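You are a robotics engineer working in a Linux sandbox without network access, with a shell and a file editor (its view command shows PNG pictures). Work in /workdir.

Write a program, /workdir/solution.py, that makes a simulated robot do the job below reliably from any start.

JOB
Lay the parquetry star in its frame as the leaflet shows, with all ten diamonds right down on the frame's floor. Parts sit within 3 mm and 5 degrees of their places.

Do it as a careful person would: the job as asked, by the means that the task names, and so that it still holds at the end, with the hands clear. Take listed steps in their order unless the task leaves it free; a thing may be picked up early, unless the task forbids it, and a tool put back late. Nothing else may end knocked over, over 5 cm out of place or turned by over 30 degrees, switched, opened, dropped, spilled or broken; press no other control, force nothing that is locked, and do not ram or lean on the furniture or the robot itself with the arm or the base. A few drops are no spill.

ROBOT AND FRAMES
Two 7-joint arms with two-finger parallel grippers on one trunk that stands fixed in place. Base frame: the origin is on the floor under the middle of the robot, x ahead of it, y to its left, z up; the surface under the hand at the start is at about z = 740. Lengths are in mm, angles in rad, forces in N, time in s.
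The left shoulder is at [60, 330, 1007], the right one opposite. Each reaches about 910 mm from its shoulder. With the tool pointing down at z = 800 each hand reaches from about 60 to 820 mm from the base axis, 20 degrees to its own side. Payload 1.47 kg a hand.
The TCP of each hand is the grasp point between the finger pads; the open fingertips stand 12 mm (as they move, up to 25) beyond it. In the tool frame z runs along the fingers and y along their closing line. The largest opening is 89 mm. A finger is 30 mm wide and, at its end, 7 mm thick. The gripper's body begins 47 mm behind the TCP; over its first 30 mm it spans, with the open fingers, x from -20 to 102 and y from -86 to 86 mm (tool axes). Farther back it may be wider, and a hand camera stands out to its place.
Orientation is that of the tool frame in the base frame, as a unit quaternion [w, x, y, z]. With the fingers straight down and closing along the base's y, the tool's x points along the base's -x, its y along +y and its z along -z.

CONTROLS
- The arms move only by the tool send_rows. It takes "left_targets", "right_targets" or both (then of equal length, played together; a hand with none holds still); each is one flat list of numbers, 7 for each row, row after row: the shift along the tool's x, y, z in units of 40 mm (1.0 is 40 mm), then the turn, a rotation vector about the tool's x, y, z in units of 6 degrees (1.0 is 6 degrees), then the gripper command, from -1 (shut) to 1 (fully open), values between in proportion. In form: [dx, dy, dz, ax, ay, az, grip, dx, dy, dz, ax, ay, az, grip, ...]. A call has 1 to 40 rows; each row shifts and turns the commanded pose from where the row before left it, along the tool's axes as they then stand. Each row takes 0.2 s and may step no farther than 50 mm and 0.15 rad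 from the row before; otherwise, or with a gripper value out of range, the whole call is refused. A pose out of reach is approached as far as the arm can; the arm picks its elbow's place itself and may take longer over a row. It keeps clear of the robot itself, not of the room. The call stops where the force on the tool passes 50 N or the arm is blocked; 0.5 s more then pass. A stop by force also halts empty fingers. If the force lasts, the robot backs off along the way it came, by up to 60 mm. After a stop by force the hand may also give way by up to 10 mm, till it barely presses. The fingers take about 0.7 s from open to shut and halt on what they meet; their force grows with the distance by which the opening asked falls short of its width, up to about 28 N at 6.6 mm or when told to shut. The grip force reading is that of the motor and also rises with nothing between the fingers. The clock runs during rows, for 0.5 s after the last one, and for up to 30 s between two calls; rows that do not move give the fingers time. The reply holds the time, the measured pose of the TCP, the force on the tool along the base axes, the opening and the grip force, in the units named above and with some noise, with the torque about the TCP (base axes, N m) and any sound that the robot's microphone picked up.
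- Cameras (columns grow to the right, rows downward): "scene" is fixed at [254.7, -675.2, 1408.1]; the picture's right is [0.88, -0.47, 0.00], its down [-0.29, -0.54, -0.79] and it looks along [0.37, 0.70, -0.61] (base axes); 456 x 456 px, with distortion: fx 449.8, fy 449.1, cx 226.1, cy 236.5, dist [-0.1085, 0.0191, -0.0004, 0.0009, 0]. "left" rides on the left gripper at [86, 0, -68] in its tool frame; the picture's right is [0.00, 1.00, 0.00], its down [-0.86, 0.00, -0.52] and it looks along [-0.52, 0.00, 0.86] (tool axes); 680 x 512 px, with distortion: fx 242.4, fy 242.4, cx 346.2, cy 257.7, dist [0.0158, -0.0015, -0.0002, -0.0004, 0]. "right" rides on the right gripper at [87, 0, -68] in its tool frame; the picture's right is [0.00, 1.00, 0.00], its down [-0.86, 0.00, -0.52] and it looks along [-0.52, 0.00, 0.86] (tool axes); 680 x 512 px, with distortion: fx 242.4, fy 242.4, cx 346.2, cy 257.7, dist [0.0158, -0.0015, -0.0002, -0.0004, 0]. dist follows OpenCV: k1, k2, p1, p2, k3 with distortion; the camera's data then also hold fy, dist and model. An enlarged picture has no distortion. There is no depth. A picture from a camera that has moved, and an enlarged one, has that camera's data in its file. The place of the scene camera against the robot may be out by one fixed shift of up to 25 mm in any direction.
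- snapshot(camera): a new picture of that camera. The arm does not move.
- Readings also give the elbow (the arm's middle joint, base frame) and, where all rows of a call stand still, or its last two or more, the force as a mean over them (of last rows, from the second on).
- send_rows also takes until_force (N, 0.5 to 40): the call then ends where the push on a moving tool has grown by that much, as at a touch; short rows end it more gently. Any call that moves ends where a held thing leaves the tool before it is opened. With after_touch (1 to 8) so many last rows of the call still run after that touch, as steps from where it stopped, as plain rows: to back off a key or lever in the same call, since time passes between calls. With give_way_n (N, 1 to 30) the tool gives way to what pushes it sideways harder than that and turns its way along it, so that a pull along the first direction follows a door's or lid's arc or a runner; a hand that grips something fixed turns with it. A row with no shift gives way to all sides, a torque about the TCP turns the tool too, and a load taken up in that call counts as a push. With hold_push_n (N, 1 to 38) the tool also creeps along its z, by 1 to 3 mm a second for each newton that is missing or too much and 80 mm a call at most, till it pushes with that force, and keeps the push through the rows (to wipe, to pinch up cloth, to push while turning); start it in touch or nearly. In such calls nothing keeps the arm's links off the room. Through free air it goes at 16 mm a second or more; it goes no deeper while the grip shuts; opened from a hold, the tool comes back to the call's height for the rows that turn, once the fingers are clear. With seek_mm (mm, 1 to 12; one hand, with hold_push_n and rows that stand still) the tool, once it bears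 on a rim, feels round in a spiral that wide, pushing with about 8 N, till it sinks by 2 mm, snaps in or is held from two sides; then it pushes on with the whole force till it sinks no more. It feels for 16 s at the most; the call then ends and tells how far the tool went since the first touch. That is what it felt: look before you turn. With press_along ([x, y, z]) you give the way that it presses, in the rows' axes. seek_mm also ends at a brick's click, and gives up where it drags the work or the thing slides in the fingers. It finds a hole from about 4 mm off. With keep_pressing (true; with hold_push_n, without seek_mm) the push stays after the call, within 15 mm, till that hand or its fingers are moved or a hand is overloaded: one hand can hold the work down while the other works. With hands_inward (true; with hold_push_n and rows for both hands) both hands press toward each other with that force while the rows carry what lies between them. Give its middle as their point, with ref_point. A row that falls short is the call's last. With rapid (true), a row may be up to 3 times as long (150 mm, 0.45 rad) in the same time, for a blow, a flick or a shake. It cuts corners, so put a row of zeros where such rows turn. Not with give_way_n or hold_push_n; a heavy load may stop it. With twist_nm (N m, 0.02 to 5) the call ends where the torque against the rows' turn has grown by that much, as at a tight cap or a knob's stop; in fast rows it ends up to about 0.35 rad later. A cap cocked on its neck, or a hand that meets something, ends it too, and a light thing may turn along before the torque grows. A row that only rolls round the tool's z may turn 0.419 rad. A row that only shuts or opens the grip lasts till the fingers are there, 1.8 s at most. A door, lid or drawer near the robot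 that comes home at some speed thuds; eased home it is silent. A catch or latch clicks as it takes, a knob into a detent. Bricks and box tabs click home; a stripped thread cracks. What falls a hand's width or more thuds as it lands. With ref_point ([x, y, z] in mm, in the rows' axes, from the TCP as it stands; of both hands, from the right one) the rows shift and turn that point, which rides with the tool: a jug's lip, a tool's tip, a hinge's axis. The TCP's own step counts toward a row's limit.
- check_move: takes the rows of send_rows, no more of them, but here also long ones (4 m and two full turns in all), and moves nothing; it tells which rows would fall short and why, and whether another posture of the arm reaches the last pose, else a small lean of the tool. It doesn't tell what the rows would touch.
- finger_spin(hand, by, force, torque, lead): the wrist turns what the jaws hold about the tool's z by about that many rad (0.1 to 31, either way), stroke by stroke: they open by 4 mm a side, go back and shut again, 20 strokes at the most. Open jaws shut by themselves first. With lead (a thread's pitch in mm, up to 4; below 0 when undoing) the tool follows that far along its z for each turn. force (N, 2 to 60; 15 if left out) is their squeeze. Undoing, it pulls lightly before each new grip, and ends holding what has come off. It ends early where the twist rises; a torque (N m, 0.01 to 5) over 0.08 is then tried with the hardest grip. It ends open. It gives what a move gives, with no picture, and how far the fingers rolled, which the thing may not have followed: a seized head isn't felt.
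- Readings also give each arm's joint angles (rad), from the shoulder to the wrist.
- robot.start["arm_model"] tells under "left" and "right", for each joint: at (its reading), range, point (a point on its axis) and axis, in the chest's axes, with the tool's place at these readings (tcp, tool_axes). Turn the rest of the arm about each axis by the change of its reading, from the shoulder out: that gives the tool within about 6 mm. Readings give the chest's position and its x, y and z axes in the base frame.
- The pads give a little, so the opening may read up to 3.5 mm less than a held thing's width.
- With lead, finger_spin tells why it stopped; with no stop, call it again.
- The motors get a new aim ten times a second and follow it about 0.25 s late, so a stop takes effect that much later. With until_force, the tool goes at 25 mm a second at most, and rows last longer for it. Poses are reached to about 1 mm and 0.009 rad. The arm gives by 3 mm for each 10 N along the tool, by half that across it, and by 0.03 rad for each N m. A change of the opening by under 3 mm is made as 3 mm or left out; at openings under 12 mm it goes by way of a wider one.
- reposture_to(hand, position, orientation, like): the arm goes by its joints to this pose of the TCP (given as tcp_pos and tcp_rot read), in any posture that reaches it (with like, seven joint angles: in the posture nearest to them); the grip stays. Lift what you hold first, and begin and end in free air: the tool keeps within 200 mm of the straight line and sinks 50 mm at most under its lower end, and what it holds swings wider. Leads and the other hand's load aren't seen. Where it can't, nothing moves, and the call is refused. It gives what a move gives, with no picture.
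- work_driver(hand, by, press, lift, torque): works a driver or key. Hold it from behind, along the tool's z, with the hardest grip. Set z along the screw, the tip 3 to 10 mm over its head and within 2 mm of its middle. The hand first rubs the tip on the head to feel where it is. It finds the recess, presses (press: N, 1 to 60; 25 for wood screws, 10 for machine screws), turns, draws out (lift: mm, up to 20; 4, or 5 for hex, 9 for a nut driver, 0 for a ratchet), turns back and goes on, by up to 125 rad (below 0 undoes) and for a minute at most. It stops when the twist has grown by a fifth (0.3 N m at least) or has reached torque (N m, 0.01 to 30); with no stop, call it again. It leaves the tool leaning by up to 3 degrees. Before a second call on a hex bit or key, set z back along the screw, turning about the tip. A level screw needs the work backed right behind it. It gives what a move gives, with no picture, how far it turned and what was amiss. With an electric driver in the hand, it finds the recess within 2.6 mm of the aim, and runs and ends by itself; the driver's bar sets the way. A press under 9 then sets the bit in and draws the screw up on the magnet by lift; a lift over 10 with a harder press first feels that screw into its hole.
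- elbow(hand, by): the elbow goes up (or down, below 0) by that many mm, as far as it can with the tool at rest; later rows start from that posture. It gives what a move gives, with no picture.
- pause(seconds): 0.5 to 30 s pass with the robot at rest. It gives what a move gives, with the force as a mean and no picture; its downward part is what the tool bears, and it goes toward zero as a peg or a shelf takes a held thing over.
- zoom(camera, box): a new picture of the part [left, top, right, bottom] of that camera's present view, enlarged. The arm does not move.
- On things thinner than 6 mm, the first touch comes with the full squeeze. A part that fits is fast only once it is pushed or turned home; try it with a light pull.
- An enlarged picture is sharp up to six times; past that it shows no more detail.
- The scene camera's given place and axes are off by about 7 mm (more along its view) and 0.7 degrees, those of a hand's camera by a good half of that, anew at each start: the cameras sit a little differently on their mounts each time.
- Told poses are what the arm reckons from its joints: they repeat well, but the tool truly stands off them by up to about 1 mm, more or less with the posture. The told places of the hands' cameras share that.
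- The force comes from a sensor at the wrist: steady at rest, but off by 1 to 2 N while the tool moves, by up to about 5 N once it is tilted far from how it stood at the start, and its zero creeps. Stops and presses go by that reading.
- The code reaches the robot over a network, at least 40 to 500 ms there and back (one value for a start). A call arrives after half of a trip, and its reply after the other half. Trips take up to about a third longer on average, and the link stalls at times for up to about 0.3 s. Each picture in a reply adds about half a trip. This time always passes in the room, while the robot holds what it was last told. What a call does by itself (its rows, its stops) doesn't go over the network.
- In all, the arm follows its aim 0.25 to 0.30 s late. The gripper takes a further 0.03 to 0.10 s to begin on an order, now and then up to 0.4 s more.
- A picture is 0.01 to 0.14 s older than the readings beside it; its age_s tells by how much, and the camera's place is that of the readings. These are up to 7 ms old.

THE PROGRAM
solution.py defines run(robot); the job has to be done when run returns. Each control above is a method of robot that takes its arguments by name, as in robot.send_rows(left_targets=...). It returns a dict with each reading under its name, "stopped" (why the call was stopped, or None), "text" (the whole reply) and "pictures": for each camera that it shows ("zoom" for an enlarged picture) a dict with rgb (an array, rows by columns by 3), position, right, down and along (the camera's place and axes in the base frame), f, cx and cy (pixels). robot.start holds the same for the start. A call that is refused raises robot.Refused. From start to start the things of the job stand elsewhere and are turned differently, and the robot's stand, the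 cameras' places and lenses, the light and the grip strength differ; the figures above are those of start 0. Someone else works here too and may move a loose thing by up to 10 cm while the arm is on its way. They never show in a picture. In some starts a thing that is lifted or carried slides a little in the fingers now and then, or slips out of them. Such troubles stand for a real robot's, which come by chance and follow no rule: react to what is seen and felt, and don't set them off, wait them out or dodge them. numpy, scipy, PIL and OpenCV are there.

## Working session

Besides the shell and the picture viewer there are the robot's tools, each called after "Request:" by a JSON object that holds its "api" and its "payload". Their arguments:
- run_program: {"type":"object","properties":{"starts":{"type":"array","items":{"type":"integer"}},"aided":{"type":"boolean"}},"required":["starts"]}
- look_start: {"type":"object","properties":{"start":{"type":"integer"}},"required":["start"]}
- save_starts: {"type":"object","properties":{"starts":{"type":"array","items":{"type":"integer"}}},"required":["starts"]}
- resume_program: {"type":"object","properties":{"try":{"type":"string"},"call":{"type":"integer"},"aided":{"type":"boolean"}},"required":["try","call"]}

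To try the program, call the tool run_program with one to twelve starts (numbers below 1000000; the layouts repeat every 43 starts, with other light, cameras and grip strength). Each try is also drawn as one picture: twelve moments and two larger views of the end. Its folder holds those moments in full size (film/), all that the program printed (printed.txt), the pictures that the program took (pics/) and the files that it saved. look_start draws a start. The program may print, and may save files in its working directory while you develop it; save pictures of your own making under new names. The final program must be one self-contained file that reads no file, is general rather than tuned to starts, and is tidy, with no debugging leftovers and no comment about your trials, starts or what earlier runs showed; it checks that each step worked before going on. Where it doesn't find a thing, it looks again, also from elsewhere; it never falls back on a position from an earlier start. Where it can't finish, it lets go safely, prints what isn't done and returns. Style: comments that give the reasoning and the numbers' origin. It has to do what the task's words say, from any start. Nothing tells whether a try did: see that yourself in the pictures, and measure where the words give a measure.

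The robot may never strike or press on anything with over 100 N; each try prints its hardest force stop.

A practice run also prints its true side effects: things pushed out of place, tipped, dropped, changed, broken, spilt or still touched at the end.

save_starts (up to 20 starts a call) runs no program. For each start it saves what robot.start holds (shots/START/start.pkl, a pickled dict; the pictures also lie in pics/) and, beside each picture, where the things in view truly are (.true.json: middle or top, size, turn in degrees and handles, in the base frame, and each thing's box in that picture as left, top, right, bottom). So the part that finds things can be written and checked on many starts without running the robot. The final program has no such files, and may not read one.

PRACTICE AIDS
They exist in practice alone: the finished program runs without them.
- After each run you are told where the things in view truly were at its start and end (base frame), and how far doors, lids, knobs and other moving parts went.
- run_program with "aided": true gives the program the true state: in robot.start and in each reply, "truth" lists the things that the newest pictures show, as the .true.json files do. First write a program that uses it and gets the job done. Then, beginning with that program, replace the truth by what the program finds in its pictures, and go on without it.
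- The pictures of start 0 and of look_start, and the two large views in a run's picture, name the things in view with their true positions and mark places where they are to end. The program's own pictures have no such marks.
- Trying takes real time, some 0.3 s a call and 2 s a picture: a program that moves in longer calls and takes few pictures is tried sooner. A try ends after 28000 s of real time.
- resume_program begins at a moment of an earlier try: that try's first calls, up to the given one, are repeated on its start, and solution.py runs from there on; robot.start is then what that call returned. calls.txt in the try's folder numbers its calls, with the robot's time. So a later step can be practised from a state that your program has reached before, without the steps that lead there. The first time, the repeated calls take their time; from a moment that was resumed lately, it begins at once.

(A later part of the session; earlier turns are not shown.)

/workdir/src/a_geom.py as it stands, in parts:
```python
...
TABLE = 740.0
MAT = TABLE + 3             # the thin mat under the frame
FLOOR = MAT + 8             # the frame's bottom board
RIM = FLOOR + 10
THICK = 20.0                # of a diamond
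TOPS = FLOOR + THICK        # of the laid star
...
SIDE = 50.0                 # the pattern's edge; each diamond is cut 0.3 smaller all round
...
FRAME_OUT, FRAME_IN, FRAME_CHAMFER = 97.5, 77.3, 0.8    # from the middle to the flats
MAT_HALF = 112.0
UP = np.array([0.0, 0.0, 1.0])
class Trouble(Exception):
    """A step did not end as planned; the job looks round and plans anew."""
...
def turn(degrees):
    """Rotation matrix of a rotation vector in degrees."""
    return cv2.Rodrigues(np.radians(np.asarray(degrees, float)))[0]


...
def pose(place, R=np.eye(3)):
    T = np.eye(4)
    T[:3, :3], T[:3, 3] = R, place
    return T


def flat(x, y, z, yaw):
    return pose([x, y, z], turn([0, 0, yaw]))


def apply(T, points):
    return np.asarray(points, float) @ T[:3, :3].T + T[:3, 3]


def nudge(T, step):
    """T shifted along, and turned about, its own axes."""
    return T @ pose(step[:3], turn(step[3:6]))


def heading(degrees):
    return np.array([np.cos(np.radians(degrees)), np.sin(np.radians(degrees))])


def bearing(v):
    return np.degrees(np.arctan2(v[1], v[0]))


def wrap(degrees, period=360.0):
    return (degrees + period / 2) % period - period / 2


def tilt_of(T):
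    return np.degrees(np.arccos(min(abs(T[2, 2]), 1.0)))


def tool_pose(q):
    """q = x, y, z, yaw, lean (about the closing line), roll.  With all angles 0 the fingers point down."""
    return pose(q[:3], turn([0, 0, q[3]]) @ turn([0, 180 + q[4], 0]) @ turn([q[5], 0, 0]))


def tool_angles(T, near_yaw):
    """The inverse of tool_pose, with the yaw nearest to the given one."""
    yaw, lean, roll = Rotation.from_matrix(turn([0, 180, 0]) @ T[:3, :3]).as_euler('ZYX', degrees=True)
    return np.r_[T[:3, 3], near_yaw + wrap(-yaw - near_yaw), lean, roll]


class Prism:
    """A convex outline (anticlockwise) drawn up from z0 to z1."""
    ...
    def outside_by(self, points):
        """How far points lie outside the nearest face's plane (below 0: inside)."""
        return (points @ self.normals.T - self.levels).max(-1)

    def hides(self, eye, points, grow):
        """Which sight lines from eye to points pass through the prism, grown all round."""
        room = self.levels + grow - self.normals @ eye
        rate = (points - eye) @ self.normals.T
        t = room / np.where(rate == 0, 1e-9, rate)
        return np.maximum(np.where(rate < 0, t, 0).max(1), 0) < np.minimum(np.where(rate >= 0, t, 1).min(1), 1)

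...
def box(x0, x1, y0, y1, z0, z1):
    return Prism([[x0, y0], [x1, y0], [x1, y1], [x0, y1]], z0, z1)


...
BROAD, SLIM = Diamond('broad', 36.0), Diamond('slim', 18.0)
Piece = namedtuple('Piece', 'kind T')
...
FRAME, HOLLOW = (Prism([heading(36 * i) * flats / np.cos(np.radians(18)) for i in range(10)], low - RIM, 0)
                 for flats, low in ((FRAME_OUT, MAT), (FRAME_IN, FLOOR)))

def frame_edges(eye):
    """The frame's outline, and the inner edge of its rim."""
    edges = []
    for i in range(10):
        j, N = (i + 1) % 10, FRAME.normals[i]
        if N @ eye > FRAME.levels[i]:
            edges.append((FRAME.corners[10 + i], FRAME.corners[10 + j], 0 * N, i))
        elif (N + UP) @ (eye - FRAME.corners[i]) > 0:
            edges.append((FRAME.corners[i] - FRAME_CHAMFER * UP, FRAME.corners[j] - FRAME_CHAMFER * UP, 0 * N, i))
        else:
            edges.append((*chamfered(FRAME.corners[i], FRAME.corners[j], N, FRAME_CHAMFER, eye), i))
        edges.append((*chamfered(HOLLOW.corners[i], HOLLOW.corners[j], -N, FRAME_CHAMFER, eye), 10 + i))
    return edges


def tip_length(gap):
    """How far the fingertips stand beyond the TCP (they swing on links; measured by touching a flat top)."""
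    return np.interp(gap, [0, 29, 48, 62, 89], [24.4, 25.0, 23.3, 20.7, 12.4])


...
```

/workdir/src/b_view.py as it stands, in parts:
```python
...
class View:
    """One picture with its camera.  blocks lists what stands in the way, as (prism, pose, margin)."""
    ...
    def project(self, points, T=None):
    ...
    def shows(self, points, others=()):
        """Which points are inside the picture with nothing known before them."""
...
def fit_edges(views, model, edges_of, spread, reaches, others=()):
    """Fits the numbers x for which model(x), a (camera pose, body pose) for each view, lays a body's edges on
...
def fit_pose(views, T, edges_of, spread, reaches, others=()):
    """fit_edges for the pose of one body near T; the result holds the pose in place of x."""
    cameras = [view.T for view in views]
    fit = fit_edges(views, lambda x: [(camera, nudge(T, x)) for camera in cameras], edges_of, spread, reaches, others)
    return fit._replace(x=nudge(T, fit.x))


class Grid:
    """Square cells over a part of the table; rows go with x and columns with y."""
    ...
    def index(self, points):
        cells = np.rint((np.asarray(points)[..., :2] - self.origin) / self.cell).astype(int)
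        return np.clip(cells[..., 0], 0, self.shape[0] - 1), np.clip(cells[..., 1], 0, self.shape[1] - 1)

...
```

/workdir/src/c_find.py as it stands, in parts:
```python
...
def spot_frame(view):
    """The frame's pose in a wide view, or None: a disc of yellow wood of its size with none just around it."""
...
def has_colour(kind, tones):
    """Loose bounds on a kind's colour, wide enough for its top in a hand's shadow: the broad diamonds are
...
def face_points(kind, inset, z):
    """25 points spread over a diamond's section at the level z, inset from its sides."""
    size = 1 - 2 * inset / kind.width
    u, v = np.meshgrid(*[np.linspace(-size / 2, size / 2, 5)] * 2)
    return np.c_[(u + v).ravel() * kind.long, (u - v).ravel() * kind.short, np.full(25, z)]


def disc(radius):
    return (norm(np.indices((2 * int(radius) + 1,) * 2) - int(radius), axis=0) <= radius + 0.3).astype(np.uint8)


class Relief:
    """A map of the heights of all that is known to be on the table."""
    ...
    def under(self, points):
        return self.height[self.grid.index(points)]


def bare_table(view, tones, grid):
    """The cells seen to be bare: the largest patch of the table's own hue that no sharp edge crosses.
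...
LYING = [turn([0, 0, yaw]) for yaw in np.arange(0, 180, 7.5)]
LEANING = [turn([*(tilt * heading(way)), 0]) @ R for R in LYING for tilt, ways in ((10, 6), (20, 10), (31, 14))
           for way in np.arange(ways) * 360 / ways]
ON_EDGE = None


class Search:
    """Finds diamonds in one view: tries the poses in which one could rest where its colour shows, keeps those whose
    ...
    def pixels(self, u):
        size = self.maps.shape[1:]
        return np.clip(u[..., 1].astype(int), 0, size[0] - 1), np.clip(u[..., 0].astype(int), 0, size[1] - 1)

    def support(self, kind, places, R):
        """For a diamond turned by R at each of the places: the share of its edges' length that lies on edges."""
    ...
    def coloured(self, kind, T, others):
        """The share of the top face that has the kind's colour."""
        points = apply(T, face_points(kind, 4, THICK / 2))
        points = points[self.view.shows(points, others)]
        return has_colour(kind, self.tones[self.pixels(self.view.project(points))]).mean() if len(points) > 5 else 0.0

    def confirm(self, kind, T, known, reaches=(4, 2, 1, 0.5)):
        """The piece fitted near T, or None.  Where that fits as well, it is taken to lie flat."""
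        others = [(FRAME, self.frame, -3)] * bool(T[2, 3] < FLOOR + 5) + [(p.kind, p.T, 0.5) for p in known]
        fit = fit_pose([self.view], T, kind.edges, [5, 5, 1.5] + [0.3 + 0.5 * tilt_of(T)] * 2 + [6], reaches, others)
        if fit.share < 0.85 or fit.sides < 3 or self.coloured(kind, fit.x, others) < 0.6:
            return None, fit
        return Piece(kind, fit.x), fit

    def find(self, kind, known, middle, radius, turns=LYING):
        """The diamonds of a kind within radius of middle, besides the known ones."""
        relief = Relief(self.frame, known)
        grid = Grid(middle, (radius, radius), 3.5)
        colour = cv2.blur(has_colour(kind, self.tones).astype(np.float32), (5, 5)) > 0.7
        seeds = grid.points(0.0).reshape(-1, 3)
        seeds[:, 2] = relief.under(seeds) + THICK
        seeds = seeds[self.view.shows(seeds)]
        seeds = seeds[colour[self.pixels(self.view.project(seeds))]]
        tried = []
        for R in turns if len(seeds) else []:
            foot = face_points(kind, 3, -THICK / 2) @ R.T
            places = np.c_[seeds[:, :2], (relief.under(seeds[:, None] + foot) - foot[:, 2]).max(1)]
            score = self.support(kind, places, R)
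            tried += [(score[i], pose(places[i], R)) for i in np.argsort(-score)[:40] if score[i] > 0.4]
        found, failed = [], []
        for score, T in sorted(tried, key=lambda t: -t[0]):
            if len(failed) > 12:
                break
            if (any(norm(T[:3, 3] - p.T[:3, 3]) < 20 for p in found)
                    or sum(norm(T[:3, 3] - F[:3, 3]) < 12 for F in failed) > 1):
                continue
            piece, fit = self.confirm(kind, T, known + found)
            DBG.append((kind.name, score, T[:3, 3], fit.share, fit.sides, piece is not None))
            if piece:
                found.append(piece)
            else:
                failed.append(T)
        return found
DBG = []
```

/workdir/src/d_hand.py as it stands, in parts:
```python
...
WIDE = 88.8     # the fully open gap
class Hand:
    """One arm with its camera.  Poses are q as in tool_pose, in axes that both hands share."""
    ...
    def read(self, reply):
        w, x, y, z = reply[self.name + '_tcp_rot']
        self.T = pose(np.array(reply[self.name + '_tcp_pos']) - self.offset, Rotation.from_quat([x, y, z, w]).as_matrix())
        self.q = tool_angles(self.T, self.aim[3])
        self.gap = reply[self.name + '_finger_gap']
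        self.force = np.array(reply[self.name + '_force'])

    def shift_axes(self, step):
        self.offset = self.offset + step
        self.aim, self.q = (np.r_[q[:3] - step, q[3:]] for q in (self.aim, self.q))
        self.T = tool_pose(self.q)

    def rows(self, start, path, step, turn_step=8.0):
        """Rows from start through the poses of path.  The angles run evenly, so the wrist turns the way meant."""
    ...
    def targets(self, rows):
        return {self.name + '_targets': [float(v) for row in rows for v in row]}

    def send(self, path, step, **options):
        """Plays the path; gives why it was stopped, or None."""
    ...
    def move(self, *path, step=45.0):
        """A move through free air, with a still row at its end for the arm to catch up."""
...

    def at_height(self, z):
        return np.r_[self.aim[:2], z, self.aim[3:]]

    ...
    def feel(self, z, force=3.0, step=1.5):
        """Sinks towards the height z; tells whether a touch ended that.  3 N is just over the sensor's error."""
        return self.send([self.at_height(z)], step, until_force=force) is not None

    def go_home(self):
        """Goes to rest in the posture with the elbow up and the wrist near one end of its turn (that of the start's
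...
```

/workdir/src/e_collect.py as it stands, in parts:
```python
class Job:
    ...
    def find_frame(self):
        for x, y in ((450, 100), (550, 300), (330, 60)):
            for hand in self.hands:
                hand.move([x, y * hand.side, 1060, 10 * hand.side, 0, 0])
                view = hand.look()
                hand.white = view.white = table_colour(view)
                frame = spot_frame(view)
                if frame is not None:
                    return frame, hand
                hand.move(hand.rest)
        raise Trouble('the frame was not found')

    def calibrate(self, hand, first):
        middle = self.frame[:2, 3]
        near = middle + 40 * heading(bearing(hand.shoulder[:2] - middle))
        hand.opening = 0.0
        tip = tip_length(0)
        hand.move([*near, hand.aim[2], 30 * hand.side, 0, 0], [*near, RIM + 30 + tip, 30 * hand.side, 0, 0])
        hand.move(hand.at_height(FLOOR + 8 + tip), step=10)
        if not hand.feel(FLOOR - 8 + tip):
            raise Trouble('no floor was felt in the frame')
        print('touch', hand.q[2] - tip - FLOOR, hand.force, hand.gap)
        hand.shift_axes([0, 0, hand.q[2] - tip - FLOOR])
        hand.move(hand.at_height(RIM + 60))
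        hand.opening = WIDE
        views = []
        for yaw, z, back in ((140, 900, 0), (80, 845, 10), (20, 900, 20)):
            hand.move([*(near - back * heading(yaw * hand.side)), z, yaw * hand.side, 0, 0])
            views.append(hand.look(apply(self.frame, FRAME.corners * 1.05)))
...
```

```bash
cd /workdir/src
python - <<'EOF'
s=open('a_geom.py').read()
s=s.replace('''def frame_edges(eye):''','''RIM_PARTS = [Prism([FRAME.outline[i - 1], FRAME.outline[i], HOLLOW.outline[i], HOLLOW.outline[i - 1]], MAT - RIM, 0)
             for i in range(10)]

# The leaflet's places, in its order.  The broad diamonds meet in the middle, the first at the far right and each
# next one anticlockwise, so that one tip of the star points at the robot; the slim ones follow from the far side on.
LEVEL = FLOOR + THICK / 2 - RIM
PLACES = ([Piece(BROAD, flat(*(SIDE * np.cos(np.radians(36)) * heading(a)), LEVEL, a)) for a in range(-36, 324, 72)]
          + [Piece(SLIM, flat(*(SIDE * (1 + np.sin(np.radians(18))) * heading(a)), LEVEL, a + 90)) for a in range(0, 360, 72)])


def occluders(frame, pieces):
    """The rim and the pieces as things that hide others; a little shrunk, so that a flush neighbour's edge shows."""
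    return [(part, frame, -0.3) for part in RIM_PARTS] + [(kind, T, -0.3) for kind, T in pieces]


def frame_edges(eye):''')
s+='''
def gripper_points(gap):
    """Points on the gripper's outside, in its own axes: fingers and links, then the body and the camera."""
    tip, half = tip_length(gap), gap / 2
    rings = [(-15, 15, half, tip), (-15, 15, half + 7, tip), (-15, 15, half + 13, tip - 15),
             (-17, 17, half + 32, tip - 36), (-20, 20, half + 42, -25), (-20, 20, half + 42, -77),
             (-20, 110, 50, -47), (-40, 110, 50, -77), (-40, 110, 15, -77), (-45, 110, 50, -180)]
    return np.array([(x, side * y, z) for x0, x1, y, z in rings for x in np.linspace(x0, x1, 7) for side in (1, -1)])

'''
open('a_geom.py','w').write(s)

s=open('c_find.py').read()
a=s.index('    def confirm('); 
s=s[:a]+'''    def confirm(self, kind, T, known, reaches=(4, 2, 1, 0.5)):
        """The piece fitted near T, or None.  One that seems to lie flat is held to that."""
        others = occluders(self.frame, known)
        lean = 0.3 + 0.4 * tilt_of(T)
        fit = fit_pose([self.view], T, kind.edges, [5, 5, 1 + lean, lean, lean, 6], reaches, others)
        score = self.support(kind, fit.x[None, :3, 3], fit.x[:3, :3])[0]
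        colour = self.coloured(kind, fit.x, others)
        trace('confirm', kind.name, fit.x[:3, 3], tilt_of(fit.x), fit.share, fit.sides, score, colour)
        if fit.share < 0.8 or fit.sides < 3 or score < 0.7 or colour < 0.6:
            return None
        return Piece(kind, fit.x)

    def find(self, kind, known, seeds, turns=LYING):
        """The diamonds of a kind with their middles over the seeds (x, y), besides the known ones; best first."""
        relief = Relief(self.frame, known)
        colour = cv2.blur(has_colour(kind, self.tones).astype(np.float32), (5, 5)) > 0.7
        seeds = np.c_[seeds, relief.under(seeds) + THICK]
        seeds = seeds[self.view.shows(seeds)]
        seeds = seeds[colour[self.pixels(self.view.project(seeds))]]
        tried = []
        for R in turns if len(seeds) else []:
            foot = face_points(kind, 3, -THICK / 2) @ R.T
            places = np.c_[seeds[:, :2], (relief.under(seeds[:, None] + foot) - foot[:, 2]).max(1)]
            score = self.support(kind, places, R)
            tried += [(score[i], pose(places[i], R)) for i in np.argsort(-score)[:40] if score[i] > 0.5]
        found, failed = [], []
        for score, T in sorted(tried, key=lambda t: -t[0]):
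            if len(failed) > 12:
                break
            if (any(norm(T[:3, 3] - p.T[:3, 3]) < 20 for p in found)
                    or sum(norm(T[:3, 3] - F[:3, 3]) < 12 for F in failed) > 1):
                continue
            piece = self.confirm(kind, T, known + found)
            if piece:
                found.append(piece)
            else:
                failed.append(T)
        return found

'''
s=s.replace("ON_EDGE = None\n","")
open('c_find.py','w').write(s)

s=open('d_hand.py').read()
s=s.replace('''    def at_height(self, z):''','''    def settle(self, q):
        """Moves to q as exactly as the arm can.  Its aim is rounded to about 1 mm and half a degree, while its
        readings are good to 0.1 mm, so what is left is tried off in a few small steps."""
        self.move(q, step=3.0)
        for _ in range(4):
            left = q - self.q
            if norm(left[:2]) < 0.4 and abs(left[3]) < 0.3:
                break
            self.move(q + np.clip(self.aim - q + 0.8 * left * [1, 1, 0, 1, 0, 0], -1.3, 1.3))

    def stretch(self, q):
        """What the arm has left of its reach at q.  From the arm model: the wrist lies 247 mm behind the TCP and
        76 mm off the tool's axis, and upper arm and forearm span 648 mm."""
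        z = tool_pose(q)[:3, 2]
        way = q[:3] - 247 * z - self.shoulder
        return 648 - np.hypot(way @ z, norm(way - (way @ z) * z) - 76)

    def wrist(self, q):
        """How far the tool is turned from the direction of the arm, towards the other hand."""
        return self.side * (q[3] - bearing(q[:2] - self.shoulder[:2]))

    def angles_for(self, T):
        """q for the tool pose T, or None where the arm is too short or the wrist would pass its stop, which is
        near a turn of 0."""
        q = tool_angles(T, bearing(T[:2, 3] - self.shoulder[:2]) + 130 * self.side)
        return q if self.stretch(q) > 5 and 12 < self.wrist(q) < 240 else None

    def can_follow(self, path):
        """Asks the robot itself whether the path is in reach."""
        reply = self.robot.check_move(**self.targets(self.rows(self.aim, path, 300.0, 60.0)))
        return 'fall short' not in reply['text']

    def at_height(self, z):''')
open('d_hand.py','w').write(s)
EOF
cat > e_job.py <<'EOF'

# --------------------------------------------------------------------------------------------------------- job

HIGH = TABLE + 215      # the hands start above this level, clear of all that stands on the table
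DEPTH = 6.5             # how far the fingertips reach down a diamond's sides: the laid ones stand 10 mm over the rim,
#                         so it is 3 mm inside the rim before the fingertips come down to its neighbours' tops
HOVER = 32.0            # height over its place at which a diamond is measured: 12 mm over its neighbours

Grip = namedtuple('Grip', 'cost hand piece grasp q opening')


def grasp_pose(kind, angle, lean, depth):
    """The tool's pose on a diamond.  At angle (plus or minus its half angle) the pads lie flat on two sides."""
    R = tool_pose([0, 0, 0, angle, lean, 0])[:3, :3]
    return pose((THICK / 2 - depth) * UP - tip_length(kind.width) * R[:, 2], R)


def raised(q, by):
    return np.r_[q[:2], q[2] + by, q[3:]]


def apart(A, B):
    """Distance and angle between two poses of a diamond, which looks the same after half a turn."""
    return norm(A[:3, 3] - B[:3, 3]), np.degrees(np.arccos(min(abs(A[:3, 0] @ B[:3, 0]), abs(A[:3, 2] @ B[:3, 2]), 1)))


class Job:
    def __init__(self, robot):
        self.hands = [Hand(robot, 'left'), Hand(robot, 'right')]
        self.hand = self.hands[0]       # the one at work; the other rests
        self.frame = None
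        self.laid = set()               # numbers of the filled places
        self.loose = []                 # the other diamonds, where last seen
        self.held = None                # a Piece with its pose in the axes of the working hand
        self.last_seen = None           # where a missing diamond is looked for first
        self.grid = self.bare = self.free = self.room = None

    def place(self, number):
        return Piece(PLACES[number].kind, self.frame @ PLACES[number].T)

    def star(self):
        return [self.place(number) for number in sorted(self.laid)]

    def relief(self, without=None):
        return Relief(self.frame, self.star() + [p for p in self.loose if p is not without])

    def forget(self, piece):
        self.loose = [p for p in self.loose if p is not piece]
        self.last_seen = piece.T[:2, 3]

    # ---- getting about

    def use(self, hand):
        if hand is not self.hand:
            self.park()
            self.hand = hand

    def park(self):
        self.hand.move(self.hand.at_height(max(self.hand.aim[2], self.hand.rest[2])), self.hand.rest)

    def elbow_room(self, q, gap):
        """How far the gripper at q is from the furniture, that is from all that was not seen to be free table."""
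        points = apply(tool_pose(q), gripper_points(gap))
        return self.room[self.grid.index(points[points[:, 2] < HIGH])].min(initial=100.0)

    def fits(self, q, gap, relief):
        """Whether the gripper at q keeps 2 mm from the known things, and clear of the furniture."""
        points = apply(tool_pose(q), gripper_points(gap))
        around = points[:, None] + [[2, 2, 0], [2, -2, 0], [-2, 2, 0], [-2, -2, 0]]
        return (relief.under(around) < around[..., 2] - 1).all() and self.elbow_room(q, gap) > 2

    def travel(self, q, step=45.0):
        """Takes the working hand to q by the simplest way that clears the furniture; else it goes over the top."""
        hand, start = self.hand, self.hand.aim
        level, top = max(start[2], q[2]), max(start[2], q[2], hand.rest[2])
        via = self.frame[:2, 3] - [60, 0]
        ways = [[q], [np.r_[start[:2], level, start[3:]], np.r_[q[:2], level, q[3:]], q],
                [np.r_[via, level, start[3:]], np.r_[via, level, q[3:]], np.r_[q[:2], level, q[3:]], q]]
        gap = max(hand.gap, hand.opening)
        for way in ways if self.room is not None else []:
            poses = np.concatenate([np.linspace(a, b, 20)[1:] for a, b in zip([start] + way, way)])
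            least = min(8.0, self.elbow_room(start, gap), self.elbow_room(q, gap))
            if all(self.elbow_room(p, gap) >= max(least - 2, 1) and hand.wrist(p) > 5 for p in poses):
                return hand.move(*way, step=step)
        top = max(min(top, 1000.0), level)
        hand.move(np.r_[start[:2], top, start[3:]], np.r_[q[:2], top, q[3:]], q, step=step)

    # ---- getting to know the scene

    def find_frame(self):
        for x, y in ((450, 100), (550, 300), (330, 60)):
            for hand in self.hands:
                self.use(hand)
                hand.opening = WIDE
                hand.move(hand.at_height(1060), [x, y * hand.side, 1060, 10 * hand.side, 0, 0])
                # The upper part of the view holds no dark fingers, which would make the camera wash out the rest.
                for part in ([120, 0, 560, 330], None):
                    frame = spot_frame(hand.look(part=part))
                    if frame is not None:
                        return frame
        raise Trouble('the frame was not found')

    def calibrate(self, hand, first):
        """Finds the hand's true height by a touch on the frame's floor, and its camera's true mounting from three
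        views of the frame.  The first hand's idea of the frame's place becomes that of both."""
        self.use(hand)
        middle = self.frame[:2, 3]
        near = middle + 40 * heading(bearing(hand.shoulder[:2] - middle))
        tip, hand.opening = tip_length(0), 0.0
        hand.move([*near, hand.aim[2], 30 * hand.side, 0, 0], [*near, RIM + 30 + tip, 30 * hand.side, 0, 0])
        hand.feel(FLOOR + 6 + tip, 5.0, 5.0)
        if not hand.feel(FLOOR - 10 + tip):
            raise Trouble('no floor was felt in the frame')
        hand.shift_axes([0, 0, hand.q[2] - tip - FLOOR])
        hand.move(hand.at_height(RIM + 70))
        hand.opening = WIDE
        views = []
        for yaw, z, back in ((140, 900, 0), (80, 845, 10), (20, 930, 70)):
            hand.move([*(near - back * heading(yaw * hand.side)), z, yaw * hand.side, 0, 0])
            views.append(hand.look(apply(self.frame, FRAME.corners * 1.05)))

        def model(x):
            frame = nudge(self.frame, [x[6], x[7], 0, 0, 0, x[8]])
            return [(nudge(view.told, x[:6]), frame) for view in views]

        # The spreads are the task's errors of a hand camera, and those of the frame's first sighting.
        fit = fit_edges(views, model, frame_edges, [4, 4, 7, 0.4, 0.4, 0.4, 15, 15, 2], (12, 8, 4, 2, 1, 0.5, 0.4))
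        trace('cal', fit.x, fit.share)
        if fit.share < 0.7:
            raise Trouble('the %s camera could not be calibrated' % hand.name)
        hand.mount, frame = fit.x[:6], model(fit.x)[0][1]
        if first:
            self.frame = frame
        else:
            hand.shift_axes(frame[:3, 3] - self.frame[:3, 3])

    def frame_in(self, view, pieces):
        """The frame as this very picture shows it, which takes out the errors of the arm's present posture."""
        fit = fit_pose([view], self.frame, frame_edges, [2, 2, 0.7, 0.15, 0.15, 1], (4, 2, 1, 0.5, 0.4),
                       [(kind, T, 1.5) for kind, T in pieces])
        trace('frame', (inv(self.frame) @ fit.x)[:3, 3], bearing(fit.x[:, 0]), fit.share, fit.sides)
        if fit.share < 0.6 or fit.sides < 5:
            raise Trouble('the frame is not where it was')
        return flat(*fit.x[:2, 3], RIM, bearing(fit.x[:, 0]))

    def look_down(self, middle, half, z, yaw=15.0):
        """A picture of the table within half of middle, by the nearer hand, from the height z."""
        if abs(middle[1]) > 130:
            self.use(self.hands[int(middle[1] < 0)])
        hand = self.hand
        # The fingers hide what lies more than 40 degrees ahead of the camera, which is 86 mm behind the TCP.
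        q = np.r_[middle, z, 0, 0, 0]
        q[3] = bearing(middle - hand.shoulder[:2]) + yaw * hand.side
        q[:2] -= (0.3 * (z - TABLE) - 45) * heading(q[3])
        while hand.stretch(q) < 15:
            q[:2] += 10 * heading(bearing(hand.shoulder[:2] - q[:2]))
        hand.opening = WIDE
        self.travel(q)
        return hand.look([[*(middle + np.multiply(half, [a, b])), TABLE] for a in (-1, 1) for b in (-1, 1)])

    def take_in(self, view, leaning=False):
        """Brings the loose diamonds and the map of the free table up to date with a picture."""
        search, cells = Search(view, self.frame), self.grid.points(TABLE)
        self.bare |= bare_table(view, search.tones, self.grid)
        # A diamond is an island in the bare table, or is on the mat; the furniture's clutter is not searched.
        ground = cv2.morphologyEx(self.bare.astype(np.uint8), cv2.MORPH_CLOSE, disc(25)) > 0
        seeds = Grid(view.eye, (420, 420), 3.5).xy.reshape(-1, 2)
        seeds = seeds[ground[self.grid.index(seeds)]]
        self.loose = [p for p in self.loose if not view.shows(apply(p.T, p.kind.corners)).all()
                      or search.confirm(p.kind, p.T, self.star() + [o for o in self.loose if o is not p])]
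        for turns in [LYING] + [LEANING] * leaning:
            for kind in (BROAD, SLIM):
                if self.missing(kind):
                    fresh = seeds[Relief(self.frame, self.loose).under(seeds) <= Relief(self.frame, []).under(seeds)]
                    self.loose += search.find(kind, self.star() + self.loose, fresh, turns)[:self.missing(kind)]
        self.free |= self.bare
        for kind, T in self.loose:
            # The table under and just behind a diamond, with the sharp part of its shadow, is no furniture.
            near = np.abs(self.grid.xy - T[:2, 3]).max(2) < 90
            self.free[near] |= kind.hides(apply(inv(T), view.eye), apply(inv(T), cells[near]), 5.0)
        furniture = cv2.morphologyEx((~self.free).astype(np.uint8), cv2.MORPH_OPEN, disc(6))
        self.room = ndimage.distance_transform_edt(furniture == 0) * self.grid.cell
        trace('take_in', [(p.kind.name, np.round(p.T[:3, 3]), round(tilt_of(p.T))) for p in self.loose])

    def missing(self, kind):
        return max(5 - sum(p.kind is kind for p in self.star() + self.loose) - bool(self.held and self.held.kind is kind), 0)

    def survey_side(self, side, shift=0.0):
        self.use(self.hands[side < 0])
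        middle = self.frame[:2, 3] + [-40, side * (230 + shift)]
        self.take_in(self.look_down(middle, (260, 230), 1060, 15 + shift / 4), leaning=shift != 0)

    def prepare(self):
        for hand in self.hands:
            hand.go_home()
        self.frame = self.find_frame()
        self.grid = Relief(self.frame, []).grid
        for hand in sorted(self.hands, key=lambda hand: hand is not self.hand):
            first = self.bare is None
            self.calibrate(hand, first)
            if first:
                self.bare = np.abs(apply(inv(self.frame), self.grid.points(RIM))[..., :2]).max(2) < MAT_HALF + 6
                self.free = self.bare.copy()
            self.survey_side(hand.side)

    def seek(self):
        """Looks for missing diamonds: where one was last seen, over the frame, on both sides, then from elsewhere."""
        middle = self.frame[:2, 3]
        looks = [lambda: self.take_in(self.look_down(self.last_seen, (170, 170), 960), leaning=True),
                 lambda: self.inspect(leaning=True), lambda: self.survey_side(1), lambda: self.survey_side(-1),
                 lambda: self.take_in(self.look_down(middle - [230, 0], (200, 280), 1060), leaning=True),
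                 lambda: self.survey_side(1, 120), lambda: self.survey_side(-1, 120),
                 lambda: self.inspect(leaning=True, yaw=110)]
        for look in looks[self.last_seen is None:]:
            if not self.missing(BROAD) + self.missing(SLIM):
                break
            look()

    def inspect(self, leaning=False, yaw=30.0):
        """Looks at the star.  A place counts as filled only while its diamond is seen to lie in it, to two thirds of
        the 3 mm and 5 degrees allowed."""
        view = self.look_down(self.frame[:2, 3], (135, 135), 915, yaw)
        frame = self.frame_in(view, self.star() + self.loose)
        search = Search(view, frame)
        for number in sorted(self.laid):
            kind, T = PLACES[number].kind, frame @ PLACES[number].T
            others = occluders(frame, [Piece(PLACES[n].kind, frame @ PLACES[n].T) for n in self.laid - {number}])
            fit = fit_pose([view], T, kind.edges, [2, 2, 0.2, 0.1, 0.1, 3], (2.5, 1.2, 0.6), others)
            off, twist = apart(fit.x, T)
            colour = search.coloured(kind, T, others)
            trace('inspect', number, (inv(T) @ fit.x)[:2, 3], twist, fit.share, colour)
            if fit.share < 0.6 or off > 2 or twist > 3.3 or colour < 0.5:
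                self.laid.remove(number)
        if self.missing(BROAD) + self.missing(SLIM):
            self.take_in(view, leaning)

    # ---- planning

    def grips(self, piece, leans, depth, relief):
        """The ways to take a piece.  Upright tools, room for the fingers and an arm well within its reach are best."""
        kind, found = piece.kind, []
        top = apply(piece.T, face_points(kind, 3, THICK / 2))
        if (relief.under(top) > top[:, 2]).any():
            return found
        for hand in self.hands:
            for angle in np.array([1, -1, 1, -1]) * kind.half_angle + [0, 0, 180, 180]:
                for lean in leans:
                    grasp = grasp_pose(kind, angle, lean, depth - min(abs(lean), 8) / 8)
                    q = hand.angles_for(piece.T @ grasp)
                    if q is None or hand.stretch(raised(q, 80)) < 3:
                        continue
                    for extra, cost in ((16, 0), (8, 10)):
                        if self.fits(q, kind.width + extra, relief):
                            cost += (abs(lean) + 3 * (hand is not self.hand) + max(20 - hand.stretch(q), 0) / 4
                                     + max(15 - self.elbow_room(q, kind.width + extra), 0) / 2)
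                            found.append(Grip(cost, hand, piece, grasp, q, kind.width + extra))
                            break
        return sorted(found, key=lambda grip: grip.cost)

    def release_height(self, kind, T, grasp, relief):
        """How far over its pose T a diamond has to be let go for the opening fingers to clear its neighbours."""
        tips = np.concatenate([gripper_points(kind.width + extra)[:28] for extra in (2, 10)])
        tips = apply(T @ grasp, np.c_[tips[:, :2], np.full(len(tips), tip_length(kind.width))])
        return max((relief.under(tips) + 0.7 - tips[:, 2]).max(), 0.0)

    def lay_plans(self, piece, number, relief):
        """The ways to bring a piece to its place in one grip, as (cost, grip, q at the place)."""
        plans = []
        for grip in self.grips(piece, (0, 4, -4, 8, -8), DEPTH, relief):
            for half_turn in (0, 180):
                T = nudge(self.place(number).T, [0, 0, 0, 0, 0, half_turn])
                q = grip.hand.angles_for(T @ grip.grasp)
                if q is not None and self.elbow_room(q, piece.kind.width + 10) > 2:
                    cost = (grip.cost + max(25 - grip.hand.stretch(q), 0) / 3 + abs(grip.hand.wrist(q) - 100) / 40
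                            + self.release_height(piece.kind, T, grip.grasp, relief) / 2)
                    plans.append((cost, grip, q))
        return plans

    def parking_place(self, hand, kind, grasp, number):
        """A pose on the free table at which this hand can set a diamond down, and from which it can then go to the
        place of that number in one grip."""
        relief = self.relief()
        taken = ndimage.distance_transform_edt(relief.height <= TABLE) * self.grid.cell
        spots = Grid(self.frame[:2, 3], (280, 280), 35.0).xy.reshape(-1, 2)
        spots = spots[(taken[self.grid.index(spots)] > 62) & (self.room[self.grid.index(spots)] > 60)]
        fallback = None
        for spot in sorted(spots, key=lambda spot: norm(spot - self.frame[:2, 3] + [190, 0])):
            for yaw in sorted(range(0, 360, 30), key=lambda yaw: abs(wrap(yaw + bearing(-grasp[:2, 0]) - hand.aim[3]))):
                T = flat(*spot, TABLE + THICK / 2, yaw)
                q = hand.angles_for(T @ grasp)
                if q is None or not self.fits(q, kind.width + 16, relief):
                    continue
                if number is None or any(plan[0] < 15 for plan in self.lay_plans(Piece(kind, T), number, relief)):
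                    return T, q
                fallback = fallback or (T, q)
        if fallback is None:
            raise Trouble('there is no room to set a diamond down')
        return fallback

    def slide_plans(self, piece, relief):
        """Ways to slide a hemmed-in diamond under a fingertip to where it can be gripped, shortest first."""
        foot = apply(piece.T, face_points(piece.kind, 1, -THICK / 2))
        presses = []
        for hand in self.hands:
            for yaw in range(0, 360, 30):
                for lean in (0, 10, -10, 20, -20):
                    R = tool_pose([0, 0, 0, yaw, lean, 0])[:3, :3]
                    # A leaning fingertip bears on one edge, 15 mm from its middle; that edge goes to the middle.
                    q = hand.angles_for(pose(apply(piece.T, [0, 0, THICK / 2]) - R @ [-15 * np.sign(lean), 0, tip_length(0)], R))
                    if q is not None and self.fits(raised(q, 2), 0, relief):
                        presses.append((abs(lean) + max(12 - self.elbow_room(q, 0), 0), hand, q))
        presses.sort(key=lambda press: press[0])
        for length in (25, 45, 65):
            plans = []
            for way in range(0, 360, 30):
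                step = np.r_[length * heading(way), 0]
                swept = foot + np.linspace(0.25, 1.25, 9)[:, None, None] * step
                if (relief.under(swept) > swept[..., 2] + 2).any() or self.room[self.grid.index(swept[3:])].min() < 1:
                    continue
                grips = self.grips(Piece(piece.kind, pose(step) @ piece.T), (0, 10, -10), DEPTH, relief)
                for cost, hand, q in presses if grips else []:
                    end = q + np.r_[step, 0, 0, 0]
                    if hand.angles_for(tool_pose(end)) is not None and self.fits(raised(end, 2), 0, relief):
                        plans.append((cost + grips[0].cost, hand, q, end))
                        break
            yield from sorted(plans, key=lambda plan: plan[0])

    # ---- handling

    def look_again(self, piece, q):
        """Looks at a piece from just over q, as somebody may have moved it.  Gives it as it lies now, or None after
        noting that it is elsewhere."""
        self.travel(raised(q, 75))
        view = self.hand.look(apply(piece.T, piece.kind.corners * [1.5, 2, 1]))
        self.forget(piece)
        seen = Search(view, self.frame).confirm(piece.kind, piece.T, self.star() + self.loose, (8, 4, 2, 1, 0.5))
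        if seen is None:
            raise Trouble('a %s diamond is not where it was seen' % piece.kind.name)
        self.loose.append(seen)
        return seen

    def pick(self, grip):
        hand, kind = grip.hand, grip.piece.kind
        self.use(hand)
        hand.opening = grip.opening
        piece = self.look_again(grip.piece, grip.q)
        if tilt_of(piece.T) < 2:
            # Lying flat, it rests on a level known by touch, which is surer than its size in the picture.
            level = np.median(self.relief(piece).under(apply(piece.T, face_points(kind, 3, 0)))) + THICK / 2
            T = flat(*piece.T[:2, 3], level if abs(level - piece.T[2, 3]) < 2.5 else piece.T[2, 3], bearing(piece.T[:, 0]))
        else:
            T = piece.T
        q = tool_angles(T @ grip.grasp, hand.aim[3])
        self.forget(piece)
        hand.move(q + np.r_[(DEPTH + 8) * T[:3, 2], 0, 0, 0])
        if hand.send([q, q], 2.0, until_force=4.0):
            raise Trouble('the fingers met something on their way down')
        hand.grip(0.0)
        trace('gripped', hand.gap, hand.q - q)
        if abs(hand.gap - kind.width) > 2.5:
            hand.grip(grip.opening)
            raise Trouble('the fingers did not close on the sides of the diamond')
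        # The pads have centred and squared it; along and across their faces it is where it lay.
        lying = inv(hand.T) @ T
        self.held = Piece(kind, pose([lying[0, 3], 0, lying[2, 3]], inv(grip.grasp)[:3, :3]))
        self.carry(raised(hand.aim, self.relief().height.max() + 12 + THICK / 2 - T[2, 3]), lift=True)

    def carry(self, q, lift=False):
        hand = self.hand
        try:
            hand.move(q, step=12.0) if lift else self.travel(q, step=25.0)
        finally:
            self.last_seen = hand.q[:2]
            if hand.gap < self.held.kind.width - 6:
                self.held = None
        if self.held is None:
            raise Trouble('the diamond slipped out of the fingers')

    def set_down(self, number=None):
        """Puts the held diamond on the free table."""
        hand, (kind, in_hand) = self.hand, self.held
        T, q = self.parking_place(hand, kind, inv(in_hand), number)
        self.carry(np.r_[q[:2], max(hand.aim[2], q[2] + 40), q[3:]])
        if not hand.feel(q[2] + 5, 4.0, 4.0):
            hand.feel(q[2] - 6)
        T[:2, 3] = (hand.T @ in_hand)[:2, 3]
        self.let_go(kind.width + 14)
        self.loose.append(Piece(kind, T))

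    def let_go(self, opening):
        self.hand.grip(opening)
        self.held = None
        self.hand.move(raised(self.hand.aim, 12), raised(self.hand.aim, 45), step=12.0)

    def measure_held(self, view):
        """Measures how the diamond sits in the fingers; tells whether that is still as it was gripped."""
        hand, (kind, in_hand) = self.hand, self.held
        # Where the pads cover the top's chamfer, its edge would seem to lie farther in.
        pads = [(box(-16, 16, *sorted((s * (hand.gap / 2 - 1.5), s * (hand.gap / 2 + 8))), -20, 25), hand.T, 0.0)
                for s in (1, -1)]
        camera, tip = view.T, pose([0, 0, tip_length(hand.gap) - DEPTH / 2])

        def fitted(start, spread):
            def moved(x):
                return nudge(tip, start + x) @ inv(tip) @ in_hand
            fit = fit_edges([view], lambda x: [(camera, hand.T @ moved(x))], kind.edges, spread, (4, 2, 1, 0.5, 0.4), pads)
            trace('held', start + fit.x, fit.share, fit.sides)
            return fit.share, start + fit.x, moved(fit.x)

        firm = fitted(np.zeros(6), [3, 2, 0.4, 0.2, 0.3, 1])
        free = fitted(np.zeros(6), [4, 2, 4, 0.5, 8, 1])
        if firm[0] > 0.75 and abs(free[1][2]) < 2 and abs(free[1][4]) < 2.5:
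            self.held = Piece(kind, firm[2])
            return True
        return False

    def way_in(self, number):
        """The direction, in the frame's axes, in which the diamond of this place bears on its laid neighbours."""
        kind, T = PLACES[number]
        normals = kind.normals[:4] @ T[:3, :3].T
        beside = apply(T, (kind.corners[:4] + np.roll(kind.corners[:4], -1, 0)) * [0.5, 0.5, 0]) + 3 * normals
        way = sum((normals[PLACES[n].kind.outside_by(apply(inv(PLACES[n].T), beside)) < 0].sum(0) for n in self.laid),
                  np.zeros(3))
        return way / max(norm(way), 1e-6)

    def lay(self, number, q):
        """Lowers the held diamond into its place and lets go."""
        hand, kind = self.hand, self.held.kind
        way = self.way_in(number)
        across = np.cross(UP, way) if way.any() else PLACES[number].T[:3, 1]
        self.carry(raised(q, max(HOVER, hand.aim[2] - q[2])))
        for shift in ((0.3, 0), (1.0, 0), (0.5, 0.9), (0.5, -0.9), (-0.4, 0)):
            view = hand.look(part=[166, 125, 526, 396])
            if not self.measure_held(view):
                raise Trouble('the diamond has slid in the fingers')
            carried = Piece(kind, hand.T @ self.held.T)
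            frame = self.frame_in(view, self.star() + [carried])
            T = frame @ PLACES[number].T
            if T[:3, 0] @ carried.T[:3, 0] < 0:
                T = nudge(T, [0, 0, 0, 0, 0, 180])
            q = tool_angles(T @ inv(self.held.T), hand.aim[3])
            height = self.release_height(kind, T, inv(self.held.T), self.relief())

            def over(inward, sideways, up):
                return q + np.r_[frame[:3, :3] @ (inward * way + sideways * across) + up * UP, 0, 0, 0]

            # It comes down 3 mm away from its neighbours to just over the rim, and then moves up to them: that
            # squares them up, and its sharp foot cannot catch on their tops.
            hand.move(over(-3, 0, THICK + 4), step=10.0)
            if not hand.feel(q[2] + RIM - FLOOR + 3, 3.0, 2.0):
                hand.settle(over(*shift, RIM - FLOOR + 3))
                trace('settled', hand.q - over(*shift, RIM - FLOOR + 3), hand.force)
                touched = hand.feel(q[2] + (height or -1.0), 2.5, 0.8)
                trace('down', number, touched, hand.q - q, height, hand.force)
                if hand.q[2] - q[2] < max(height + 1.2, 3.0) or not touched:
                    self.last_seen = T[:2, 3]
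                    return self.let_go(kind.width + 8)
            trace('caught', hand.q - q)
            self.carry(over(-1, 0, HOVER), lift=True)
        raise Trouble('the diamond does not go into its place')

    def press(self, number):
        """Presses a laid diamond home with the shut fingers, and checks by the height of the touch that it is down."""
        hand, (kind, T) = self.hand, self.place(number)
        q = hand.aim.copy()
        if kind is SLIM:
            # Along the diamond, the fingertips (30 by 14 mm) touch nothing but its top.
            q[3] += wrap(bearing(T[:, 0]) - q[3], 180)
        if hand.angles_for(tool_pose(q)) is None:
            q = hand.aim.copy()
        tips = gripper_points(0)[:28] @ tool_pose(q)[:3, :3].T
        q[:3] = [*(T[:2, 3] - tips[:, :2].mean(0)), TOPS - tips[:, 2].min()]
        hand.opening = 0.0
        hand.move(raised(q, 45), raised(q, 14), step=8.0)
        for attempt in range(3):
            touched = hand.feel(q[2] - 5, 5.0)
            left = hand.q[2] - q[2]
            trace('press', number, touched, left)
            if not touched or left < 1.5 or attempt == 2:
                break
            # Caught on an edge by a hair: worked round by 1.5 mm under the finger, it drops in.
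            here = hand.aim
            circle = [here + np.r_[1.5 * heading(a), 0, 2 * np.sin(np.radians(2 * a)), 0, 0] for a in range(0, 720, 45)]
            hand.send(circle + [here], 2.0, hold_push_n=6.0)
            hand.aim = hand.q
            hand.move(np.r_[q[:2], hand.q[2] + 5, q[3:]])
        hand.move(raised(q, 45), step=15.0)
        if not touched or abs(left) > 1.5:
            raise Trouble('the %s diamond is not down on the floor of the frame' % kind.name)

    def slide(self, piece, hand, q, end):
        """Draws a diamond over the table under the shut fingers, which grip wood better than the table does."""
        self.use(hand)
        hand.opening = WIDE / 2
        step = np.r_[self.look_again(piece, q).T[:2, 3] - piece.T[:2, 3], 0, 0, 0, 0]
        piece = self.loose[-1]
        self.forget(piece)
        hand.opening = 0.0
        hand.move(raised(q + step, 40), raised(q + step, 8), step=12.0)
        if hand.feel(q[2] - 4):
            down = hand.T[:3, :3].T @ -UP
            hand.send([np.r_[end[:2] + step[:2], hand.aim[2:]]], 4.0, hold_push_n=4.0, press_along=[float(v) for v in down])
            hand.aim = hand.q
        hand.move(raised(hand.aim, 45), step=15.0)
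        self.last_seen = hand.q[:2]

    def advance(self):
        """Does the next thing towards filling the first empty place."""
        number = min(set(range(10)) - self.laid)
        kind = PLACES[number].kind
        in_the_way = [p for p in self.loose if norm(p.T[:2, 3] - self.frame[:2, 3]) < FRAME_IN + p.kind.long]
        pieces = in_the_way or [p for p in self.loose if p.kind is kind]
        reliefs = [self.relief(piece) for piece in pieces]
        plans = [plan for piece, relief in zip(pieces, reliefs) if piece.kind is kind and len(in_the_way) < 2
                 for plan in self.lay_plans(piece, number, relief)]
        for cost, grip, q in sorted(plans, key=lambda plan: plan[0])[:8]:
            if grip.hand.can_follow([raised(grip.q, 75), grip.q, raised(q, HOVER), q]):
                trace('lay', number, grip.hand.name, cost, grip.q, q)
                self.pick(grip)
                self.lay(number, q)
                self.press(number)
                self.laid.add(number)
                return self.inspect()
        # No hand reaches both a diamond and the place: one is first brought nearer, with the tool leaning if need be.
        grips = [grip for piece, relief in zip(pieces, reliefs)
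                 for grip in self.grips(piece, (0, 6, -6, 12, -12, 18, -18, 24, -24), 9.0, relief)]
        for grip in sorted(grips, key=lambda grip: grip.cost)[:8]:
            if grip.hand.can_follow([raised(grip.q, 75), grip.q]):
                trace('fetch', number, grip.hand.name, grip.cost, grip.q)
                self.pick(grip)
                return self.set_down(number if grip.piece.kind is kind else None)
        for piece, relief in zip(pieces, reliefs):
            for cost, hand, q, end in self.slide_plans(piece, relief):
                if hand.can_follow([raised(q, 75), q, end]):
                    trace('slide', number, hand.name, cost, q, end)
                    return self.slide(piece, hand, q, end)
        for piece in pieces:
            self.forget(piece)
        raise Trouble('no %s diamond can be taken' % kind.name)

    def recover(self):
        """Gets the working hand empty and up from whatever went wrong."""
        hand = self.hand
        hand.send([hand.aim] * 2, 1.0)
        if self.held and hand.gap < self.held.kind.width - 6:
            self.held = None
        if hand.q[2] < TOPS + 50:
            hand.move(hand.at_height(TOPS + 55), step=12.0)
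        if self.held:
            self.set_down()

    def work(self):
        self.prepare()
        troubles = 0
        for _ in range(60):
            try:
                self.seek()
                if len(self.laid) == 10:
                    return
                self.advance()
            except Trouble as trouble:
                print('Trying again:', trouble)
                troubles += 1
                if troubles > 5:
                    return
                self.recover()


def run(robot):
    job = Job(robot)
    NOTE['job'] = job
    job.work()
    job.park()
    print('laid', sorted(job.laid))
EOF
cat > z_debug.py <<'EOF'

# ---- practice only
import pickle as _pk, sys as _sys, traceback as _tb, time as _time
LOG = []; NOTE = {}; TR = []
def _f(v):
    if isinstance(v, (float, np.floating)): return '%.2f' % v
    if isinstance(v, np.ndarray): return '[' + ' '.join('%.1f' % x for x in v.ravel()) + ']'
    if isinstance(v, (list, tuple)): return '(' + ' '.join(_f(x) for x in v) + ')'
    return str(v)
def trace(*a): TR.append('c%d p%d ' % (NOTE.get('calls', 0), len(LOG) - 1) + ' '.join(_f(v) for v in a))
_look = Hand.look
_vinit = View.__init__
def _vi(self, picture, *a):
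    _vinit(self, picture, *a); self._pic = picture
View.__init__ = _vi
def _lk(self, *a, **k):
    v = _look(self, *a, **k); p = dict(v._pic)
    p['rgb'] = cv2.imencode('.png', np.asarray(p['rgb']))[1]
    f = _sys._getframe(1); tag = f.f_code.co_name
    if tag == 'look_down': tag = _sys._getframe(2).f_code.co_name
    j = NOTE.get('job')
    LOG.append(dict(h=self.name, tag=tag, pic=p, offset=self.offset.copy(), mount=self.mount.copy(), T=self.T.copy(), q=self.q.copy(), gap=self.gap,
                    frame=j.frame, laid=set(j.laid), loose=[(k.name, T) for k, T in j.loose], held=j.held and (j.held.kind.name, j.held.T)))
    return v
Hand.look = _lk
class _Spy:
    def __init__(s, r): s._r = r; s.start = r.start; s.Refused = r.Refused
    def __getattr__(s, n):
        def call(**k):
            NOTE['calls'] = NOTE.get('calls', 0) + 1
            r = getattr(s._r, n)(**k)
            if r.get('stopped') and 'until_force' not in k: trace('STOPPED', r['stopped'])
            if n == 'check_move' and 'fall short' in r['text']: trace('SHORT', r['text'][:200])
            extra = [x for x in r if not x.startswith(('left_', 'right_', 'chest')) and x not in ('stopped', 'text', 'time_s', 'pictures', 'truth')]
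            if extra: trace('EXTRA', n, {x: r[x] for x in extra})
            return r
        return call
_print = print
def print(*a):
    trace('PRINT', *a); _print(*a)
_run = run
def run(robot):
    t0 = _time.process_time()
    try:
        _run(_Spy(robot))
    except Exception:
        print(_tb.format_exc())
    j = NOTE.pop('job'); NOTE.update(frame=j.frame, free=j.free, bare=j.bare)
    trace('cpu', _time.process_time() - t0)
    open('trace.txt', 'w').write('\n'.join(TR) + '\n')
    _pk.dump((LOG, NOTE), open('log.pkl', 'wb'))
EOF
cat > build.sh <<'EOF'
cd /workdir/src; cat a_geom.py b_view.py c_find.py d_hand.py e_job.py z_debug.py > ../solution.py; cd ..; python -c "import solution"
EOF
sh build.sh
```

```text
(no output)
```

Request:
{"api": "run_program", "payload": {"starts": [5]}}

```text
start 5: the program ran to its end; ended at 541 s after 336 calls; force stops 0; side effects: none; picture: runs/012_start5/film.png
truly, at the start (base frame, mm): broad diamond middle [510.0, 183.0, 750.0], turned -89.0 degrees; broad diamond middle [492.0, 294.0, 750.0], turned -99.0 degrees; broad diamond middle [620.0, 223.0, 750.0], turned -90.0 degrees; broad diamond middle [720.0, 180.0, 750.0], turned -99.0 degrees; broad diamond middle [720.0, 268.0, 750.0], turned -89.0 degrees; slim diamond middle [469.0, -157.0, 750.0], turned -92.0 degrees; slim diamond middle [437.0, -321.0, 750.0], turned -43.0 degrees; slim diamond middle [654.0, -232.0, 750.0], turned -89.0 degrees; slim diamond middle [691.0, -149.0, 750.0], turned -87.0 degrees; slim diamond middle [677.0, -287.0, 750.0], turned 100.0 degrees; brass finial middle [488.0, 540.0, 895.0], turned -180.0 degrees; ten-sided frame middle [585.0, 0.0, 752.0], turned -90.0 degrees; drawer front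 middle [535.0, -415.0, 808.0], turned 0.0 degrees; top rail middle [600.0, 540.0, 868.0], turned 180.0 degrees; spindle middle [534.0, 540.0, 816.0], turned -180.0 degrees; divider middle [595.0, -415.0, 800.0], turned 0.0 degrees
truly, at the end (base frame, mm): broad diamond middle [618.0, -23.0, 761.0], turned -126.0 degrees; broad diamond middle [573.0, 39.0, 761.0], turned 17.0 degrees; broad diamond middle [617.0, 24.0, 761.0], turned -54.0 degrees; broad diamond middle [572.0, -38.0, 761.0], turned -18.0 degrees; broad diamond middle [545.0, 1.0, 761.0], turned -91.0 degrees; slim diamond middle [650.0, 0.0, 761.0], turned 180.0 degrees; slim diamond middle [606.0, 62.0, 761.0], turned 72.0 degrees; slim diamond middle [532.0, -37.0, 761.0], turned -145.0 degrees; slim diamond middle [532.0, 39.0, 761.0], turned 143.0 degrees; slim diamond middle [605.0, -61.0, 761.0], turned 107.0 degrees; brass finial middle [488.0, 540.0, 895.0], turned -180.0 degrees; drawer front middle [535.0, -415.0, 808.0], turned 0.0 degrees; spindle middle [534.0, 540.0, 816.0], turned -180.0 degrees; divider middle [595.0, -415.0, 800.0], turned 0.0 degrees; top rail middle [600.0, 540.0, 868.0], turned 180.0 degrees; spindle middle [578.0, 540.0, 816.0], turned 180.0 degrees
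Trying again: the fingers met something on their way down
Trying again: the diamond has slid in the fingers
Trying again: the diamond has slid in the fingers
laid [0, 1, 2, 3, 4, 5, 6, 7, 8, 9]
```

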